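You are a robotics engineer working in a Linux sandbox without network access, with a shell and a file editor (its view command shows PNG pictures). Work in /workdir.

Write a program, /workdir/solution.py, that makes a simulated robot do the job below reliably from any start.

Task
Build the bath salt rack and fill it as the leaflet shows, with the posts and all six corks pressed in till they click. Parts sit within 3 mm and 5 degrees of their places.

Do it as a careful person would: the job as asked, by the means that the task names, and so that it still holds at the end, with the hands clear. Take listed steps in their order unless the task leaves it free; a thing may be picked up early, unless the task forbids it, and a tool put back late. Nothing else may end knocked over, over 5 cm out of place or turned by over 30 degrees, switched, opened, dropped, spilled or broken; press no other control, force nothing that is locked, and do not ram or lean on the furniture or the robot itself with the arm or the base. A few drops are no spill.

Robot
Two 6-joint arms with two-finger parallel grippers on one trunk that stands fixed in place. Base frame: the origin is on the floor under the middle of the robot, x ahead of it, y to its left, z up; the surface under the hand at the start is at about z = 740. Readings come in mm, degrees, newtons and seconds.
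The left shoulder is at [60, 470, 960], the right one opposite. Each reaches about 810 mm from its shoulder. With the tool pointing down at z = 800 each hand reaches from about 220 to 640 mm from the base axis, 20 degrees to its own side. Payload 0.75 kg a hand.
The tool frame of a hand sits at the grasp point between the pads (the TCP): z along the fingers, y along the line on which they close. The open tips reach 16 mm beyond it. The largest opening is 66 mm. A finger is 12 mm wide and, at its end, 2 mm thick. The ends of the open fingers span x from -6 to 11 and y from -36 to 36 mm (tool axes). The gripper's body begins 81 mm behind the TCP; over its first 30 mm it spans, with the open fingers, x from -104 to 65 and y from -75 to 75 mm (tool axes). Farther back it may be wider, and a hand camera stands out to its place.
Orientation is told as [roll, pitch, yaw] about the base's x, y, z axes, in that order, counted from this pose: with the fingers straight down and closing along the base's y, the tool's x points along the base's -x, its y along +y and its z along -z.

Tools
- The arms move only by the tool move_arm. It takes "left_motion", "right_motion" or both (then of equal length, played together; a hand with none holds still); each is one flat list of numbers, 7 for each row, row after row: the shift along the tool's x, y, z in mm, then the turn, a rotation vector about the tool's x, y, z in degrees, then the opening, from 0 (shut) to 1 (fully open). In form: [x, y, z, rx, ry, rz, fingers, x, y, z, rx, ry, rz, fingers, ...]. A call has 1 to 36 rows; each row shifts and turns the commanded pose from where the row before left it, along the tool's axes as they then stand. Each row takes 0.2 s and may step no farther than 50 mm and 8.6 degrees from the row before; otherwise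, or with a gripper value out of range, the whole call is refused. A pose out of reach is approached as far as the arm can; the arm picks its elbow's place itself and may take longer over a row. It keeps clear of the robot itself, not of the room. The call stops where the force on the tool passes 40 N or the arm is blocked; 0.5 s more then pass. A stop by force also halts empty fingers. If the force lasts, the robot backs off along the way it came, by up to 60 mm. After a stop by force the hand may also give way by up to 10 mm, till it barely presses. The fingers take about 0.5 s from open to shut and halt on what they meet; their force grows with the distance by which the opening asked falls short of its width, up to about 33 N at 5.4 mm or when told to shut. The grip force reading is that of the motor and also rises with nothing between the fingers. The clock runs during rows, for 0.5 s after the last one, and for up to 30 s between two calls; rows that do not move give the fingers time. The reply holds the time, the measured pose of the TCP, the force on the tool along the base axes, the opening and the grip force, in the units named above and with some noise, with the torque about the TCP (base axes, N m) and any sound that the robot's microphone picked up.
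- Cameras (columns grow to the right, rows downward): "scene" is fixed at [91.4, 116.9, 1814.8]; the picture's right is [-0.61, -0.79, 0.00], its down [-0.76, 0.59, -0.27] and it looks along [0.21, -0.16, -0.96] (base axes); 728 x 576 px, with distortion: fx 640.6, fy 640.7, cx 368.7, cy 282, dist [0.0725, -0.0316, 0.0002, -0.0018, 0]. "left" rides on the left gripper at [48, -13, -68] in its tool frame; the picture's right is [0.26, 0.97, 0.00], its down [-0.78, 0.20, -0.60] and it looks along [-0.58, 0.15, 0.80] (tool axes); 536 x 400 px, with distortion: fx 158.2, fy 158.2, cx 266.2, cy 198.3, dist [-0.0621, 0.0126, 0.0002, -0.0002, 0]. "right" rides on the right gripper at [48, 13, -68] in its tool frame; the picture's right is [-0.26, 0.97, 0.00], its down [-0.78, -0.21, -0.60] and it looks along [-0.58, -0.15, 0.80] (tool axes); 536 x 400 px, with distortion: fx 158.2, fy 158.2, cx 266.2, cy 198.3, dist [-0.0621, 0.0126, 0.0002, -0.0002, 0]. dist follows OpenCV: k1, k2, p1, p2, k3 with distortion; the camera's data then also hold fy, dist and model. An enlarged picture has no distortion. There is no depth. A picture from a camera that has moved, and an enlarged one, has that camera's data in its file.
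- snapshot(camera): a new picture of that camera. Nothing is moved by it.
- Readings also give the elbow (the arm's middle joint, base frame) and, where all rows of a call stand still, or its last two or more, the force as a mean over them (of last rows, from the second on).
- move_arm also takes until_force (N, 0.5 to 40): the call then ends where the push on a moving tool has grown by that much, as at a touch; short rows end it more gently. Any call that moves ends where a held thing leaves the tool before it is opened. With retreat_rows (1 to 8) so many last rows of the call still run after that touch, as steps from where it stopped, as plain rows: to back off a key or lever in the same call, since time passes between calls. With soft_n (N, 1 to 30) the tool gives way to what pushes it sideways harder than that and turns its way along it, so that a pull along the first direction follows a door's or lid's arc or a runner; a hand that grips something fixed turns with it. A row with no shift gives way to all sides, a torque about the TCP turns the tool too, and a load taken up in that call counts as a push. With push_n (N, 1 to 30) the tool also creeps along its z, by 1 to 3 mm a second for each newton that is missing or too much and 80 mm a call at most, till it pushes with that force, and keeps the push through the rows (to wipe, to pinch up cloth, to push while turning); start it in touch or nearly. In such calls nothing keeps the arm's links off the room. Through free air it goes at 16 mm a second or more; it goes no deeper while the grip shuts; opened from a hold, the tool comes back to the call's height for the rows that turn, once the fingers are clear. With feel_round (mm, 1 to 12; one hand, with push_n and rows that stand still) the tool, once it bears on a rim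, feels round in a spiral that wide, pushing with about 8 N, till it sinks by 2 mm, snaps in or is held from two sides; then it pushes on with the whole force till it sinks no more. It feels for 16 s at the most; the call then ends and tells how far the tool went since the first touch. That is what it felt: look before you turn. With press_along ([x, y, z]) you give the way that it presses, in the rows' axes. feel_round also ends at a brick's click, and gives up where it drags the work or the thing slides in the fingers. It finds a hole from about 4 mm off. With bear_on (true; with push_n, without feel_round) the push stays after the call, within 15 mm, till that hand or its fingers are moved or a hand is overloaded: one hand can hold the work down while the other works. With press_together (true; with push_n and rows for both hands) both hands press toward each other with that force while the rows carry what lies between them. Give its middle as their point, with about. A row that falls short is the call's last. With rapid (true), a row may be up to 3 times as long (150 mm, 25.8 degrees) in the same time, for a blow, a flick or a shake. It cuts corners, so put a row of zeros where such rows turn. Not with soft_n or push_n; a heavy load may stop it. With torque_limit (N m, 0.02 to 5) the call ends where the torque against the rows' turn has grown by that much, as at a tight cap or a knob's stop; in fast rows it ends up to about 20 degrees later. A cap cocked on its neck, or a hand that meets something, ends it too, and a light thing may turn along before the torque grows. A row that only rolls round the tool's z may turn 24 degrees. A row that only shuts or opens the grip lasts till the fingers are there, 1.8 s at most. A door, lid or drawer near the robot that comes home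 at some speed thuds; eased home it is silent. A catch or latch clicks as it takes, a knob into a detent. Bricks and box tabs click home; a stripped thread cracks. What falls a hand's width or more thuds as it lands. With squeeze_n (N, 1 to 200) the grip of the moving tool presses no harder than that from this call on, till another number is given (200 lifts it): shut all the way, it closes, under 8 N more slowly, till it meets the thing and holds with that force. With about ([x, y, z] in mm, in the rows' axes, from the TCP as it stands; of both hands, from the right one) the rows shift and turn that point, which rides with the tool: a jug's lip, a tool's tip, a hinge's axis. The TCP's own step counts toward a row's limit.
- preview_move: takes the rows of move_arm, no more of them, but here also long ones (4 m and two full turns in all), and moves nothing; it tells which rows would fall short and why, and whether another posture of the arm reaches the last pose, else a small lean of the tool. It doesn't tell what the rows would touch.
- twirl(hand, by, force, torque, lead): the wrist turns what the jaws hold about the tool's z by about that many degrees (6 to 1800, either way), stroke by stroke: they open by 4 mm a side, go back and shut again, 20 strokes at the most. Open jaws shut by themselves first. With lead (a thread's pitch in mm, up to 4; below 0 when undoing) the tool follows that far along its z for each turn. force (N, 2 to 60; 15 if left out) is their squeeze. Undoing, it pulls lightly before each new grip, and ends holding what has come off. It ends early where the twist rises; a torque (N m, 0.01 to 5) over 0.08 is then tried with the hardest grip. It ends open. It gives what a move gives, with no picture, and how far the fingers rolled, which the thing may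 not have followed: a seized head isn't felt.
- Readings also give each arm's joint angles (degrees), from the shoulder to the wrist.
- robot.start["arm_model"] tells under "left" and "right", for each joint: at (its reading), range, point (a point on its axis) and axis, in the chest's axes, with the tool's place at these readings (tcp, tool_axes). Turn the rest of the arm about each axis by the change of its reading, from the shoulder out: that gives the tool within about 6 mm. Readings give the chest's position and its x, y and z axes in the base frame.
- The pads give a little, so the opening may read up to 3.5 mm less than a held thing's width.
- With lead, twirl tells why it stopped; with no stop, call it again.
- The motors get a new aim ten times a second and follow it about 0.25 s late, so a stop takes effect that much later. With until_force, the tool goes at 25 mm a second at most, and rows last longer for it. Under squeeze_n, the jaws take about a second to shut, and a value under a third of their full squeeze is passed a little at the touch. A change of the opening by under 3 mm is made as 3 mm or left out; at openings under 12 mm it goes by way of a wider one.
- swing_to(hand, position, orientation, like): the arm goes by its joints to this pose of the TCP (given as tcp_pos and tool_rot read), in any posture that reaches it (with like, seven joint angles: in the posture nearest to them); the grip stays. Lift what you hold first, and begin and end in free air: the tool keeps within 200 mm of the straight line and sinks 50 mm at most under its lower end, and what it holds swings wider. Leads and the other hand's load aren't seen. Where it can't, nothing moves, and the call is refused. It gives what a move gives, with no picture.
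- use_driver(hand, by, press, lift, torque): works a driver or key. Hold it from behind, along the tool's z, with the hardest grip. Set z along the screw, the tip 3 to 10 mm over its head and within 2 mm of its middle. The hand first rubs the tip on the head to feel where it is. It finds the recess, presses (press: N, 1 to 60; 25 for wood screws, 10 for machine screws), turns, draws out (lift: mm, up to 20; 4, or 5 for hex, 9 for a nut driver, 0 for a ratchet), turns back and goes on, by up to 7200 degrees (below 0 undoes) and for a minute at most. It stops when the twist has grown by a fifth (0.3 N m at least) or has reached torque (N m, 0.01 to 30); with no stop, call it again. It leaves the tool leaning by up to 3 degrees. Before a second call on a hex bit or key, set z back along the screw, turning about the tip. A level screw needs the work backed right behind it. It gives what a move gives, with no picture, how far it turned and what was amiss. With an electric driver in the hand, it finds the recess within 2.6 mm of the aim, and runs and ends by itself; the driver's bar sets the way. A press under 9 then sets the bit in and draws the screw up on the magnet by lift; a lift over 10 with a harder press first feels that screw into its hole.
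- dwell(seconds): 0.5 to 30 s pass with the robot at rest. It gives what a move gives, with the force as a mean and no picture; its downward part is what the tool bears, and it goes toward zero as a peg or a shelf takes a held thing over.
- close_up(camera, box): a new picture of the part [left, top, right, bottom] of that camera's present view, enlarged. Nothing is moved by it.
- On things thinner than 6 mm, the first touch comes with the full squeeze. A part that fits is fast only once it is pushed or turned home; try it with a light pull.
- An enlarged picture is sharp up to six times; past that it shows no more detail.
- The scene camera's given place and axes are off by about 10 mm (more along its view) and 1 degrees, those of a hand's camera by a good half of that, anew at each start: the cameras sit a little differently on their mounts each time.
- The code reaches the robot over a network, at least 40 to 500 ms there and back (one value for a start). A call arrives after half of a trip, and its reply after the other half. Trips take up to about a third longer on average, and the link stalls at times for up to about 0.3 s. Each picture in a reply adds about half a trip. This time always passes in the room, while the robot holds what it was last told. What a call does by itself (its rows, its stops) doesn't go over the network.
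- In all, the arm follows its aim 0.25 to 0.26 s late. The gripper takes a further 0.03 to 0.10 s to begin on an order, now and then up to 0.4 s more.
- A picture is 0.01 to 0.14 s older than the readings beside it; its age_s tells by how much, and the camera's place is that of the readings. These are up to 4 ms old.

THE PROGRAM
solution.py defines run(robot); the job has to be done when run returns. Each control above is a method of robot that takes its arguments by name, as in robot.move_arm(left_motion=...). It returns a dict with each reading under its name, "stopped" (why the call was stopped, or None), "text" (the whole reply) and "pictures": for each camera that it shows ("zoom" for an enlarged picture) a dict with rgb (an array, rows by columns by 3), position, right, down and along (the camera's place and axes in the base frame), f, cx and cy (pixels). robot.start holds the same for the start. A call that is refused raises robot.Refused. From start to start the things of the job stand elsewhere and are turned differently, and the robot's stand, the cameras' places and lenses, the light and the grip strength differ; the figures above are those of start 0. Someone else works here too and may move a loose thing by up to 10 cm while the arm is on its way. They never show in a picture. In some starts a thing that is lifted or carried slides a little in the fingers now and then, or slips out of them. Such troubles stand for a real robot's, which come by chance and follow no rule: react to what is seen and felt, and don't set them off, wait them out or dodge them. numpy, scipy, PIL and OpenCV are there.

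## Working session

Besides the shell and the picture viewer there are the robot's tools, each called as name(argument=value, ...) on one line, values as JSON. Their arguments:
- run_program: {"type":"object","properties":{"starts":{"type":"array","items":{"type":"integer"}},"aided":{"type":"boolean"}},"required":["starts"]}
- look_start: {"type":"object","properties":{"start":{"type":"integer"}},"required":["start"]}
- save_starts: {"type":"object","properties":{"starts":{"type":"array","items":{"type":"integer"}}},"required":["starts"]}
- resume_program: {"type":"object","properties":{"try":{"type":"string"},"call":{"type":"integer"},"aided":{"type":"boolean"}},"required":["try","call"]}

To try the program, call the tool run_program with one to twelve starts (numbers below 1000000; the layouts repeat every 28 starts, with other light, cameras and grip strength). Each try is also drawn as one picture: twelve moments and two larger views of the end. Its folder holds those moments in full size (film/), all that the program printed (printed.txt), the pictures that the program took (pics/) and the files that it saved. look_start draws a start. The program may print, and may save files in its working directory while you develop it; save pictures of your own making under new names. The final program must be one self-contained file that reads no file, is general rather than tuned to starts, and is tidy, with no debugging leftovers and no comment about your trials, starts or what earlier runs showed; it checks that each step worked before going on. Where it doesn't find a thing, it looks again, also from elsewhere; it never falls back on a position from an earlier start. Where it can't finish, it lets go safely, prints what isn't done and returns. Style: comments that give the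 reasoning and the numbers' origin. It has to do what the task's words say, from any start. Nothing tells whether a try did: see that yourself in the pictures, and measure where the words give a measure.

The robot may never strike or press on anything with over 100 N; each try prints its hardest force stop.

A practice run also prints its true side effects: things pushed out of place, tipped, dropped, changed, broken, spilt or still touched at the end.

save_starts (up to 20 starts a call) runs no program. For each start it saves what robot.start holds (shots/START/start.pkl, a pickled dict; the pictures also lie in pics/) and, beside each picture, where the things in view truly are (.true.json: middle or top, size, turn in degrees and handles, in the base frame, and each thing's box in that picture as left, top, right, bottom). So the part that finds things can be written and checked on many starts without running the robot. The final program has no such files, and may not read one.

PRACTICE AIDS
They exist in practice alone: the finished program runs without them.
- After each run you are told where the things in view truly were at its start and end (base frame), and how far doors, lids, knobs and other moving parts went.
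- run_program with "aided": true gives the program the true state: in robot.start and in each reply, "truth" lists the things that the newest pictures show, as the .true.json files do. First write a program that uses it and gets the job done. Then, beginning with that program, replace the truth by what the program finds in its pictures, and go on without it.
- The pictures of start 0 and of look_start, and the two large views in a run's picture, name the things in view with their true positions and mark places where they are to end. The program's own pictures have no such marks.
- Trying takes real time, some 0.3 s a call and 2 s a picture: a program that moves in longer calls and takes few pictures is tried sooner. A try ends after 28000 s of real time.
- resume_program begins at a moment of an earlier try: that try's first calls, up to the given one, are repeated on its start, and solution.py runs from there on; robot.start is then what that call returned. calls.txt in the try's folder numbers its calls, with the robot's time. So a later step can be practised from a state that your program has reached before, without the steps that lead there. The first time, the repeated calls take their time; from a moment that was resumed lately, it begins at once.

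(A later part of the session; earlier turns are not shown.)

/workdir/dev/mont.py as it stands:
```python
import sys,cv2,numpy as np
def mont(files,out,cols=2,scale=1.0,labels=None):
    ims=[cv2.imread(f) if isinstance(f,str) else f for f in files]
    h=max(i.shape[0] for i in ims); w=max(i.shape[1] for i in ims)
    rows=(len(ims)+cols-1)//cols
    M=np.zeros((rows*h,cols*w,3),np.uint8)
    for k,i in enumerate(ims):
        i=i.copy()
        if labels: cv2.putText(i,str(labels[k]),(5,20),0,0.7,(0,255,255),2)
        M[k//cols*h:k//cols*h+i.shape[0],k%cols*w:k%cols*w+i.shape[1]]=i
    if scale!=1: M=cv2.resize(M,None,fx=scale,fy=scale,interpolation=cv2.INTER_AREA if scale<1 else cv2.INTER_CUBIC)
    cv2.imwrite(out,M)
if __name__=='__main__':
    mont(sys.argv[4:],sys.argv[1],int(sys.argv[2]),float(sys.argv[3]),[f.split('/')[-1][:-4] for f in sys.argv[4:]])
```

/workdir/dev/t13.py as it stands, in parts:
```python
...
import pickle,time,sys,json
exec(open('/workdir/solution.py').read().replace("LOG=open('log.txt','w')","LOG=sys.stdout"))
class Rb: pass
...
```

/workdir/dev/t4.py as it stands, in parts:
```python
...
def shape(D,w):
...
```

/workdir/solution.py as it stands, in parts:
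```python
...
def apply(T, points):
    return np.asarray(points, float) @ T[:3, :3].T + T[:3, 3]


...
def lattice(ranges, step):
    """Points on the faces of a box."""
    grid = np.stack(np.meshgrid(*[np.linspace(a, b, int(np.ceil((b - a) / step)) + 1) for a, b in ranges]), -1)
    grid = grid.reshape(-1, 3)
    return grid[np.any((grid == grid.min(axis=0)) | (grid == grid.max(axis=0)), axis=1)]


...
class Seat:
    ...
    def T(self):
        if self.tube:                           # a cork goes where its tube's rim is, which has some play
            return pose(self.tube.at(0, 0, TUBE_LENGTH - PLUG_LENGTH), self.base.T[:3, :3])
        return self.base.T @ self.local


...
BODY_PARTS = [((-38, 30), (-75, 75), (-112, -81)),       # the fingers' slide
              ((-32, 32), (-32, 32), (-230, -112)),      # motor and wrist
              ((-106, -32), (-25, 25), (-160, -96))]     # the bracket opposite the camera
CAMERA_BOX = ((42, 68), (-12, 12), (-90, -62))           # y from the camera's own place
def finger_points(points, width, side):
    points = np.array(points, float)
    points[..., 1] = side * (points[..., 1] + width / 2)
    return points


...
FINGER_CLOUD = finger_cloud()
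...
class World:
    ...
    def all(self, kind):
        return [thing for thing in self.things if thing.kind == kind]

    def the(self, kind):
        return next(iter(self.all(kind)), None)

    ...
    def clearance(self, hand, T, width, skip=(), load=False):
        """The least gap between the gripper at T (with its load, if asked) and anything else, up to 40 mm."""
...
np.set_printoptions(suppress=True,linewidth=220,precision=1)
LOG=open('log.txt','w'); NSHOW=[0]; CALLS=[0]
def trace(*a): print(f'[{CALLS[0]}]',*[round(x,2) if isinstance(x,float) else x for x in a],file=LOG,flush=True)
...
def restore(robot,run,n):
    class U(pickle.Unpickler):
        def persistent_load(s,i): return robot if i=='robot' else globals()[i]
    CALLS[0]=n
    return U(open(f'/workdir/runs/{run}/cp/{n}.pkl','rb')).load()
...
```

View /tmp/m.png

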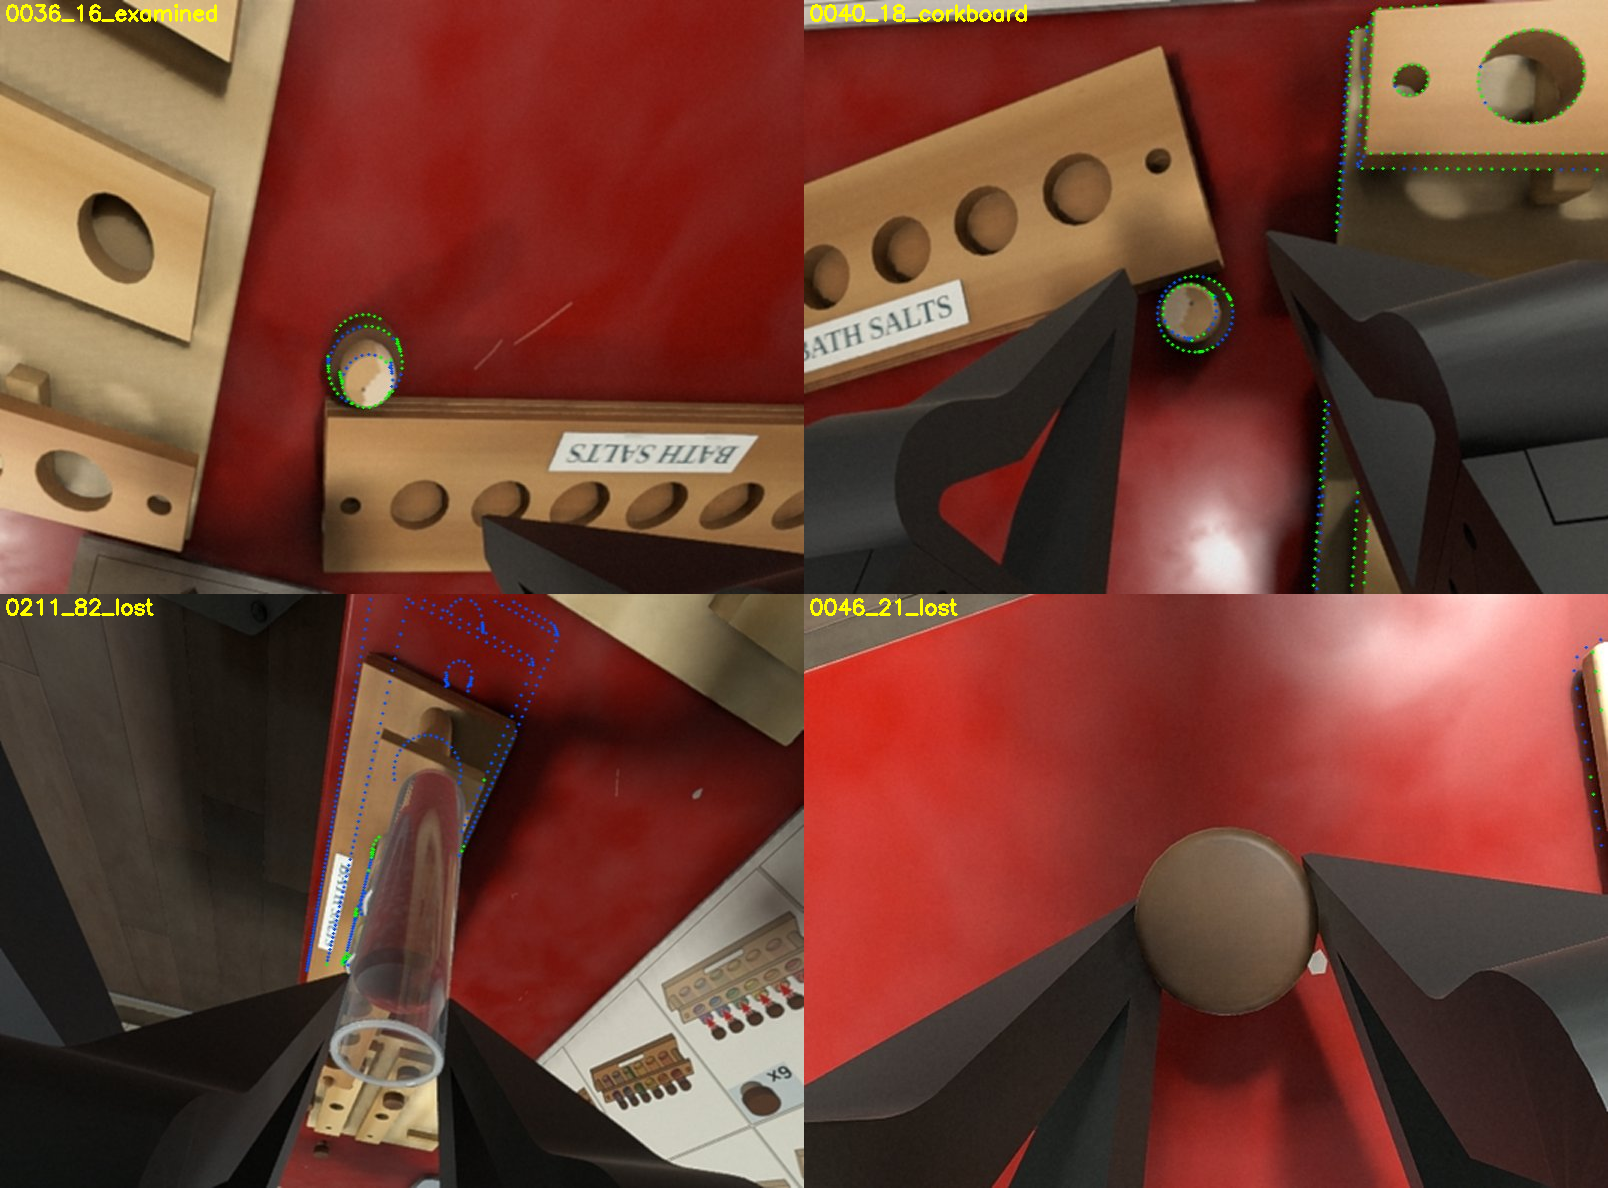

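```bash
cd /workdir && ./L 024_start5 0 180 | grep -E "locate.*foot|spot foot|travel left|DONE" | cut -c1-150
```

```text
[7]  travel left [ 328.4  287.2 1103.4] 0.0 (0, 0) 3 [-40.2 -14.1  98.3   9.7  84.4 -40.1] None
[9]  travel left [ 439.3  174.9 1011.2] 0.0 (0, 0) 10 [-40.6  18.9  73.4  10.3  82.  -40.1] None
[11]  travel left [ 260.  500. 1040.] 0.0 (0, 0) 14 [  8.6 -29.9 121.6   4.5  89.4   6.8] None
[18] spot foot 0.74 [ 496. -100.] 6.0
[18]   locate right foot 0.9 181 [ 6.1 -3.5 -0.4 -0.  -0.   0.6] [ 8.  11.3  1.8  0.4  0.3  2.9]
[20]   locate right foot 1.0 504 [ 0.5  0.7 -0.9 -0.2 -0.1 -0.4] [2.2 2.3 1.6 0.3 0.3 0.4]
[21]  travel left [409.1 -39.7 980. ] 0.0 (0, 0) 20 [-60.5  37.4  54.8  21.3  63.6 -36.7] None
[23]   locate left foot 0.67 469 [ 0.7 12.8  1.3  0.1 -0.2 -1.8] [9.4 8.5 1.6 0.4 0.3 1.2]
[23]  travel left [ 260.  500. 1040.] 0.0 (0, 0) 20 [ 10.1 -29.5 121.6   4.6  89.3   9.1] None
[26]   locate right foot 1.0 490 [ 0.3  0.1 -0.3  0.  -0.1 -0.1] [1.3 1.2 1.  0.2 0.3 0.2]
[54]   locate right foot 0.08 437 None None
[56] spot foot 0.83 [408. -92.] -18.0
[56]   locate right foot 0.88 226 [ 2.2  5.6 -0.3  0.   0.  -1.5] [7.5 8.3 1.2 0.3 0.3 2.9]
[58]   locate right foot 1.0 500 [-0.1  0.7 -0.2 -0.1 -0.  -0.1] [1.9 1.9 1.  0.3 0.3 0.3]
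[60]   locate right foot 1.0 448 [-0.6  0.2 -0.3 -0.   0.1 -0.1] [1.4 1.4 1.  0.3 0.3 0.2]
[65]   locate right foot 0.99 360 [-0.2 -0.2  0.1 -0.   0.1  0. ] [0.5 0.5 0.5 0.1 0.2 0.1]
[73]   locate right foot 0.99 470 [ 1.1 -0.3 -0.2 -0.   0.1 -0.5] [3.1 3.1 0.9 0.2 0.2 2. ]
[84]   locate right foot 0.98 752 [-0.4  0.4 -0.6 -0.2 -0.  -0. ] [1.5 1.4 1.2 0.3 0.3 0.3]
[86]   locate right foot 0.98 287 [-0.  -0.1 -0.2 -0.  -0.   0. ] [0.4 0.4 0.4 0.1 0.2 0.1]
[99]   locate right foot 1.0 381 [-1.6  0.4 -0.1 -0.1 -0.   0.5] [2.  1.6 0.6 0.1 0.2 0.6]
[99] DONE left post
[110]   locate right foot 0.84 286 [-0.2  0.4 -0.1  0.2  0.1 -0.2] [1.5 1.3 1.  0.3 0.3 0.3]
[112]   locate right foot 0.86 138 [-0.3  0.1  0.   0.   0.  -0. ] [0.5 0.4 0.4 0.1 0.2 0.1]
[125]   locate right foot 0.98 272 [ 0.4 -1.2 -0.4  0.  -0.   0. ] [2.  1.6 0.5 0.1 0.2 0.6]
[125] DONE right post
[135]   locate right foot 0.87 168 [-0.2 -0.  -0.   0.1 -0.  -0.1] [1.2 1.2 1.  0.3 0.3 0.2]
[147]   locate right foot 0.91 132 [-0.1 -0.2  0.   0.   0.   0.1] [1.7 1.8 0.8 0.2 0.2 0.6]
[147] DONE rail
[148]  travel left [410.9 239.1 916.4] 0.0 (0, 0) 16 [-42.4   8.3 112.1  31.9  49.2 -72. ] None
[157]  travel left [373.  -94.5 955.7] 0.0 (80, 40) 23 [-58.2  46.1  42.2  -5.6  69.4  23.1] 5.83
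[160]   locate left foot 0.76 647 [ 1.7  2.3 -0.3  0.1 -0.1 -0.4] [2.1 2.3 1.4 0.3 0.3 0.4]
[162]   locate left foot 0.82 331 [ 0.4  0.2  0.  -0.   0.  -0. ] [0.5 0.6 0.5 0.2 0.1 0.1]
[176]   locate left foot 0.74 387 [-0.2  0.5 -0.4 -0.  -0.1 -0. ] [1.6 1.6 0.6 0.2 0.1 0.6]
[176] DONE yellow tube
[176]  travel left [406.4  79.8 916.4] 0.0 (0, 0) 11 [-54.1  26.4  83.2  22.6  60.  -60.3] None
```

```bash
cd /workdir && ls runs/024_start13/film; sed -n '43,47p;52,54p;64,66p' runs/024_start13/calls.txt | cut -c1-100; cat runs/024_start13/printed.txt | head -5; ./L 024_start13 56 95 | grep -E "plan|settle|ROBOT" | cut -c1-130
```

```text
00_0s.png
01_21s.png
02_35s.png
03_52s.png
04_66s.png
05_93s.png
06_104s.png
07_130s.png
08_147s.png
09_182s.png
10_208s.png
11_235s.png
43 98.9 s move_arm
44 101.3 s move_arm
45 102.8 s move_arm
46 104.1 s move_arm
47 106.5 s move_arm
52 125.2 s move_arm
53 126.6 s move_arm
54 127.8 s move_arm
64 157.8 s move_arm
65 158.9 s move_arm
66 160.3 s move_arm
Stopped: the right arm stopped: stopped in row 4 (right hand): the force on the tool passed its limit at 43 N (the readings are from after the stop); the commanded pose is now the measured one.
Not done: left post, right post, rail, red tube, cork of the red tube, orange tube, cork of the orange tube, yellow tube, cork of the yellow tube, green tube, cork of the green tube, blue tube, cork of the blue tube, purple tube, cork of the purple tube
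[57] plan cork right 9.0 140.0 37.57 16.94 [  53.3   30.3  128.8 -113.9   22.1  -27.6]
[60]     settle [ 0.1 -2.6 -1.1] [-0.5  0.2 -0.4] [ 0.  -0.2 -0.1 -0.2  0.2  0.1]
[61]     settle [-1.5 -1.1 -0.8] [-0.1  0.1 -0.2] [ 0.1 -0.2  0.  -0.2  0.3  0.2]
[62]     settle [-0.8 -1.8 -6.5] [-0.7  0.9  0.5] [-0.1  0.2 -0.1 -0.2 -0.  -0. ]
[63]     settle [-0.9 -1.9 -6.5] [-0.9  0.7  0.2] [-0.1  0.6 -0.2  0.1 -0.2 -0.5]
[64]     settle [-0.8 -2.  -6.2] [-0.2  0.7 -0.2] [-0.3  1.1 -0.3 -0.3 -0.4 -0.1]
[65]       ROBOT: stopped in row 3 (right hand): the force on the tool passed its limit at 44 N (the readings are from after the s
[69] plan cork right 8.74 130.0 47.18 0.45 [ 61.3  35.4 124.4 -96.8  38.8 154.3]
[78] plan cork right 7.97 130.0 47.18 0.55 [ 61.3  35.3 124.5 -96.9  38.8 154.4]
[82]     settle [-1.1 -0.9 -1.3] [-0.4  0.1 -0.1] [-0.  -0.2  0.  -0.3  0.2  0.3]
[83]     settle [ -3.9  -5.6 -15.7] [-2.1  2.   0.6] [-0.1  0.2 -0.  -0.1 -0.2 -0.1]
[84]     settle [ -4.1  -5.9 -15.7] [-2.1  1.8  0.7] [-0.3  0.7 -0.  -0.1 -0.7 -0.6]
[85]       ROBOT: stopped in row 3 (right hand): the force on the tool passed its limit at 40 N (the readings are from after the s
[89] plan cork right 10.77 140.0 38.15 16.34 [  52.9   30.5  128.5 -114.8   22.5  -27.4]
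[92]     settle [ 0.9 -0.5  1.9] [ 0.5 -0.3 -0.6] [-0.1  0.1  0.  -0.4 -0.1  0.3]
[93]       ROBOT: stopped in row 4 (right hand): the force on the tool passed its limit at 43 N (the readings are from after the s
```

```bash
cd /workdir && python3 - <<'EOF'
import cv2
im=cv2.imread('runs/024_start13/film/06_104s.png');print(im.shape)
cv2.imwrite('/tmp/m.png',cv2.resize(im,None,fx=1100/im.shape[1],fy=1100/im.shape[1],interpolation=cv2.INTER_CUBIC))
EOF
```

```text
(400, 640, 3)
```

View /tmp/m.png

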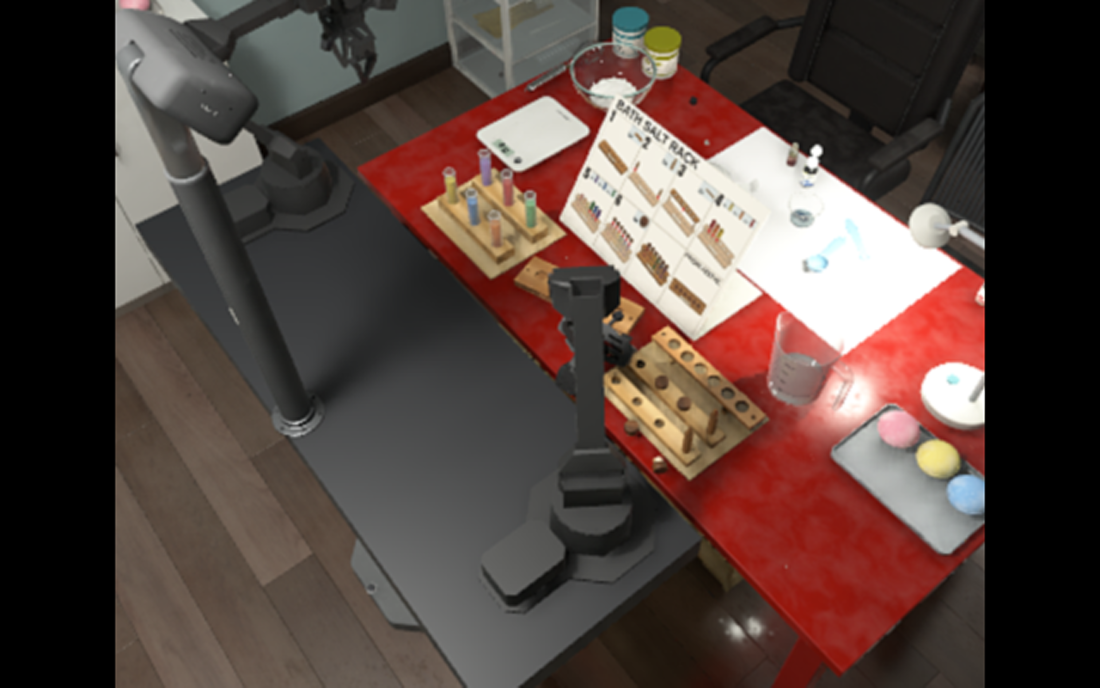

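```bash
cd /workdir && cat > dev/ld.py <<'EOF'
import pickle,time,sys,glob,os
exec(open('/workdir/solution.py').read().replace("LOG=open('log.txt','w')","LOG=sys.stdout"))
class Rb: pass
def cp(run,n): return restore(Rb(),run,n)
EOF
ls runs/024_start13/cp; cat > /tmp/a.py <<'EOF'
exec(open('/workdir/dev/ld.py').read())
for n in (45,53,65,85,93):
    J=cp('024_start13',n);h=J.world.right;W=J.world
    print(n,h.T[:3,3],'x',h.T[:3,0]*100,'y',h.T[:3,1]*100,'z',h.T[:3,2]*100,h.force)
    for part in BODY_PARTS+[CAMERA_BOX]:
        P=apply(h.T,lattice(part,8));i=P[:,2].argmin();print('   ',P[i],end='')
    P=apply(h.T,np.r_[finger_points(FINGER_CLOUD,h.width,1),finger_points(FINGER_CLOUD,h.width,-1)]);print(P[P[:,2].argmin()],W.clearance(h,h.T,h.width))
print([c.middle for c in W.all('cork')], (W.the('cork board').T@W.edge)[:3,3])
EOF
python3 /tmp/a.py
```

```text
32.pkl
45.pkl
53.pkl
65.pkl
72.pkl
85.pkl
93.pkl
45 [ 364.1 -180.6  763.4] x [75.7 17.2 63. ] y [ 25.5 -96.6  -4.2] z [ 60.2  19.2 -77.5] [-4.3 -1.2  7.3]
    [ 305.7 -275.2  799.1]    [ 280.6 -238.5  828.8]    [ 232.5 -241.5  770. ]    [ 361.6 -196.9  837.5][ 377.7 -198.5  748.5] 5.387216429877572
53 [ 361.7 -179.3  764. ] x [76.5 17.1 62. ] y [ 24.9 -96.8  -4. ] z [ 59.3  18.5 -78.3] [-2.8 -1.6  8.1]
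    [ 303.2 -273.3  800.8]    [ 278.7 -236.4  830.6]    [ 229.8 -239.4  772.4]    [ 360.1 -195.2  838.1][ 375.  -197.3  749. ] 3.7148651602914846
65 [ 362.8 -179.7  763.4] x [76.2 19.6 61.8] y [ 26.2 -96.5  -1.7] z [ 59.3  17.5 -78.6] [-2.9 -3.6  6.1]
    [ 305.5 -273.7  802.4]    [ 280.4 -236.4  831.2]    [ 231.7 -241.4  773. ]    [ 361.2 -193.9  837.9][ 376.3 -197.7  748.9] 4.632840756327148
85 [ 374.9 -176.5  774.3] x [-64.6   4.6 -76.2] y [ 0.7 99.9  5.4] z [ 76.3   2.9 -64.6] [-1.2  0.2  3.2]
    [ 293.1 -252.4  799.6]    [ 268.5 -210.3  820.4]    [ 322.1 -205.8  859.3]    [ 283.5 -187.2  761.8][ 382.3 -196.6  756.8] -0.5354807917739208
93 [ 359.9 -178.7  762.9] x [76.8 19.  61.1] y [ 25.1 -96.8  -1.5] z [ 58.9  16.5 -79.1] [-2.  -1.6  3. ]
    [ 301.9 -271.9  802.6]    [ 277.5 -234.3  831.5]    [ 228.3 -238.9  773.7]    [ 358.7 -192.6  837.5][ 373.2 -197.   748.4] 5.228561487364569
[array([ 261.2, -246.7,  751.6]), array([ 257.3, -349.2,  751.6]), array([ 361.1, -377.1,  761.9]), array([ 361.5, -316.6,  762. ]), array([ 245.8, -435.9,  752.9]), array([ 370.4, -176.8,  751.3])] [227.7   3.2 740. ]
```

```bash
cd /workdir && ./L 024_start0 539 592 | grep -v "settle" | cut -c1-140; ls runs/024_start0/v runs/024_start8/v | grep -E "^05[4-9]|^0337|^0380" | tr '\n' ' '
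```

```text
[540]   locate right cork board 0.83 505 [-1.6 -0.9  0.2  0.3  0.2  0.2] [1.2 1.3 1.  0.3 0.3 0.3]
[540]   refine cork 0.46 74 [ 0.4  1.   0.   0.   0.  -0. ] [0.3 0.3 0.3 0.5 0.5 1. ]
[544]   locate right cork board 0.67 266 [-0.1 -0.2  0.2  0.  -0.  -0. ] [0.6 0.6 0.6 0.2 0.2 0.1]
[544]   refine cork 0.58 78 [-0.2  0.7 -0.  -0.1 -0.  -0. ] [0.2 0.2 0.3 0.4 0.5 1. ]
[544]   off by [-0.7 -0.6  0.4]
[545]   width 23.9
[546]  travel right [339.6 -66.8 912.7] 0.0 (40, 40) 20 [53.6 17.7 97.   7.  44.6 -9.3] 11.48
[549]   locate right foot 0.67 1035 [ 0.2 -0.6 -0.1  0.1  0.2  0.1] [1.2 1.2 1.  0.3 0.3 0.3]
[549]   refine cork 0.75 100 [ 0.7  0.7 -1.4  0.6 -0.6 -0. ] [0.2 0.2 0.3 0.5 0.7 0.5]
[549]   refine blue tube 0.77 81 [ 0.   0.1 -0.  -0.1  0.1 -0. ] [0.3 0.3 0.2 0.2 0.2 0. ]
[549]   at [-1.3 -1.7 23. ] [-0.6 -0.  57.3] grip [ 1.7 -1.3 23.4]
[550]   locate right foot 0.6 500 [ 0.   0.  -0.1  0.   0.  -0. ] [0.2 0.2 0.3 0.1 0.1 0.1]
[550]   refine cork 0.71 49 [ 0.1 -0.  -0.  -0.  -0.  -0. ] [0.2 0.2 0.3 0.6 0.7 0.5]
[550]   refine blue tube 0.75 81 [ 0.   0.   0.   0.   0.1 -0. ] [0.3 0.3 0.2 0.2 0.2 0. ]
[550]   at [-1.3 -1.7 23.2] [-0.7 -0.  57.3] grip [ 1.6 -1.4 23.5]
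[557]   enter 0 1.1 0.27 -0.12 8.6
[558]   enter 1 1.18 0.23 -0.23 10.3
[559]   enter 2 1.37 -0.59 -0.29 8.4
[560]   enter 3 1.83 0.46 -0.17 9.4
[561]   enter 4 1.53 -2.25 -0.22 8.9
[562]   enter 5 2.24 0.22 -0.34 8.0
[563]   enter 6 -1.07 -0.05 -0.61 10.2
[564]   enter 7 -0.11 -0.23 -0.3 8.0
[565]   enter 8 2.52 -0.39 -0.37 11.4
[566]   enter 9 2.69 -2.07 -0.52 10.5
[567] TROUBLE the cork does not find its hole
[567] CHECKPOINT trouble
[568]  travel right [342.  -67.3 914.2] 0.0 (0, 40) 12 [ 46.8  29.7  77.2  22.7  73.7 -94.2] 7.49
[571]   locate right foot 0.68 1026 [-0.4 -0.4  0.5  0.1  0.   0.2] [2.4 2.3 1.  0.2 0.2 1. ]
[571]   refine cork 0.49 104 [ 0.   0.   0.7 -2.6 -2.9 -0. ] [0.3 0.3 0.4 0.8 0.8 0.5]
[571]   refine cork 0.49 104 [ 0.   0.   0.7 -2.6 -2.9 -0. ] [0.3 0.3 0.5 0.9 0.9 0.5]
[571]   refine blue tube 0.61 97 [-0.1 -0.  -0.  -0.  -0.   0. ] [0.2 0.3 0.2 0.2 0.2 0. ]
[571]   at [ 0.1  1.8 33.7] [-2.6  1.7 57.2] grip [ 1.6 -1.4 22.8]
[573]   locate right foot 0.66 508 [ 0.  -0.2  0.   0.1 -0.   0. ] [0.5 0.5 0.5 0.1 0.1 0.1]
[573]   refine cork 0.69 51 [ 0.1 -0.2  0.3 -0.6 -0.4  0. ] [0.3 0.3 0.4 0.7 0.8 0.5]
[573]   refine blue tube 0.68 85 [-0.  -0.  -0.   0.   0.2 -0. ] [0.2 0.3 0.2 0.2 0.2 0. ]
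[573]   at [ 0.5  1.4 21.9] [-0.2  0.2 57.3] grip [ 1.5 -1.2 22.5]
[576]   enter 0 -1.08 -1.29 -6.08 3.7
[577]   sunk [ 0.5 -0.8  2.2] [ 0.2  0.2 -2.3]
[578]   press 4 [ 0.7 -2.1  0.4] [-4.6 -2.5  4.8] 23.9
[579]   press 7 [ 1.7 -1.5 -0.5] [ 0.1  1.4 15. ] 23.9
[580]   press 10 [ 2.3 -2.1 -0.9] [ 1.   4.1 18.5] 23.9
[581]       ROBOT: heard: snap
[581]   press 13 [ 2.9 -3.1 -2.9] [-2.1  3.7 19.5] 23.9
[585]   locate right foot 0.64 628 [ 0.  -0.6 -0.1 -0.1  0.1 -0.2] [1.7 1.6 0.6 0.1 0.1 0.6]
[585]   refine cork 0.48 66 [-0.2  0.1  2.6 -0.1 -0.2  0. ] [0.4 0.5 1.1 0.8 0.8 0. ]
[585] PROUD cork 2.58 True [-0.2  0.1 57.3]
[585] DONE cork of the blue tube
[585] CHECKPOINT cork of the purple tube
[585] plan cork right 0.53 20.0 18.05 88.11 [ -21.8   19.   132.7   31.1   37.6 -134.2]
[585]  travel right [ 336.9 -515.9  815.4] 0.0 (0, 0) 19 [ -21.8   10.8  131.9   26.7   45.7 -128.3] None
[587]   locate right cork board 0.68 350 [-0.  -0.2  0.8  0.2 -0.   0.1] [1.6 1.3 1.1 0.3 0.3 0.3]
[587]   refine cork 0.04 73 [-0.  -0.1 -0.  -0.   0.  -0. ] [0.6 0.6 0.3 0.5 0.5 1. ]
[587] TROUBLE the cork is not where it was
[587] CHECKPOINT trouble
[587]  travel right [ 301.8 -310.   999.7] 0.0 (0, 0) 21 [ 39.3 -19.7 122.9  -7.6  64.4  44.7] None
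[589]   locate right cork board 0.89 825 [ 0.7 -0.3 -0.3 -0.1 -0.1  0. ] [1.2 1.2 1.1 0.3 0.3 0.3]
[589]  travel right [ 325.8 -265.1  994.1] 0.0 (0, 0) 7 [ 36.3 -15.3 121.4   4.1  53.   -2.3] None
[591]   locate right cork board 0.95 847 [ 0.1  0.3  0.2  0.2 -0.   0.1] [1.  1.  0.9 0.2 0.2 0.2]
[591] CORK 1.9 [ 388.6 -562.8  751.8] 3.25 108.88
[591] plan cork right 0.42 20.0 17.39 69.25 [ -26.1   23.9  122.6   31.6   38.2 -122.9]
[591]  travel right [ 388.3 -562.   815. ] 0.0 (0, 0) 18 [ -26.1   16.8  121.9   27.7   45.2 -117.7] None
0540_95_corkboard.jpg 0540_96_cork.jpg 0544_97_corkboard.jpg 0544_98_cork.jpg 0549_00_cork.jpg 0549_01_tube.jpg 0549_99_foot.jpg 0550_02_foot.jpg 0550_03_cork.jpg 0550_04_tube.jpg 0571_05_foot.jpg 0571_06_cork.jpg 0571_07_cork.jpg 0571_08_tube.jpg 0573_09_foot.jpg 0573_10_cork.jpg 0573_11_tube.jpg 0585_12_foot.jpg 0585_13_cork.jpg 0587_14_corkboard.jpg 0587_15_cork.jpg 0589_16_corkboard.jpg 0591_17_corkboard.jpg 0591_18_corks.jpg 0591_19_corks.jpg 0593_20_corkboard.jpg 0593_21_cork.jpg 0337_24_examined.jpg 0380_50_examined.jpg 
```

```bash
cd /workdir && D=runs/024_start0/v; python3 dev/mont.py /tmp/m.png 2 1 $D/0550_03_cork.jpg $D/0550_04_tube.jpg $D/0585_13_cork.jpg runs/024_start8/v/0337_24_examined.jpg
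```

```text
(no output)
```

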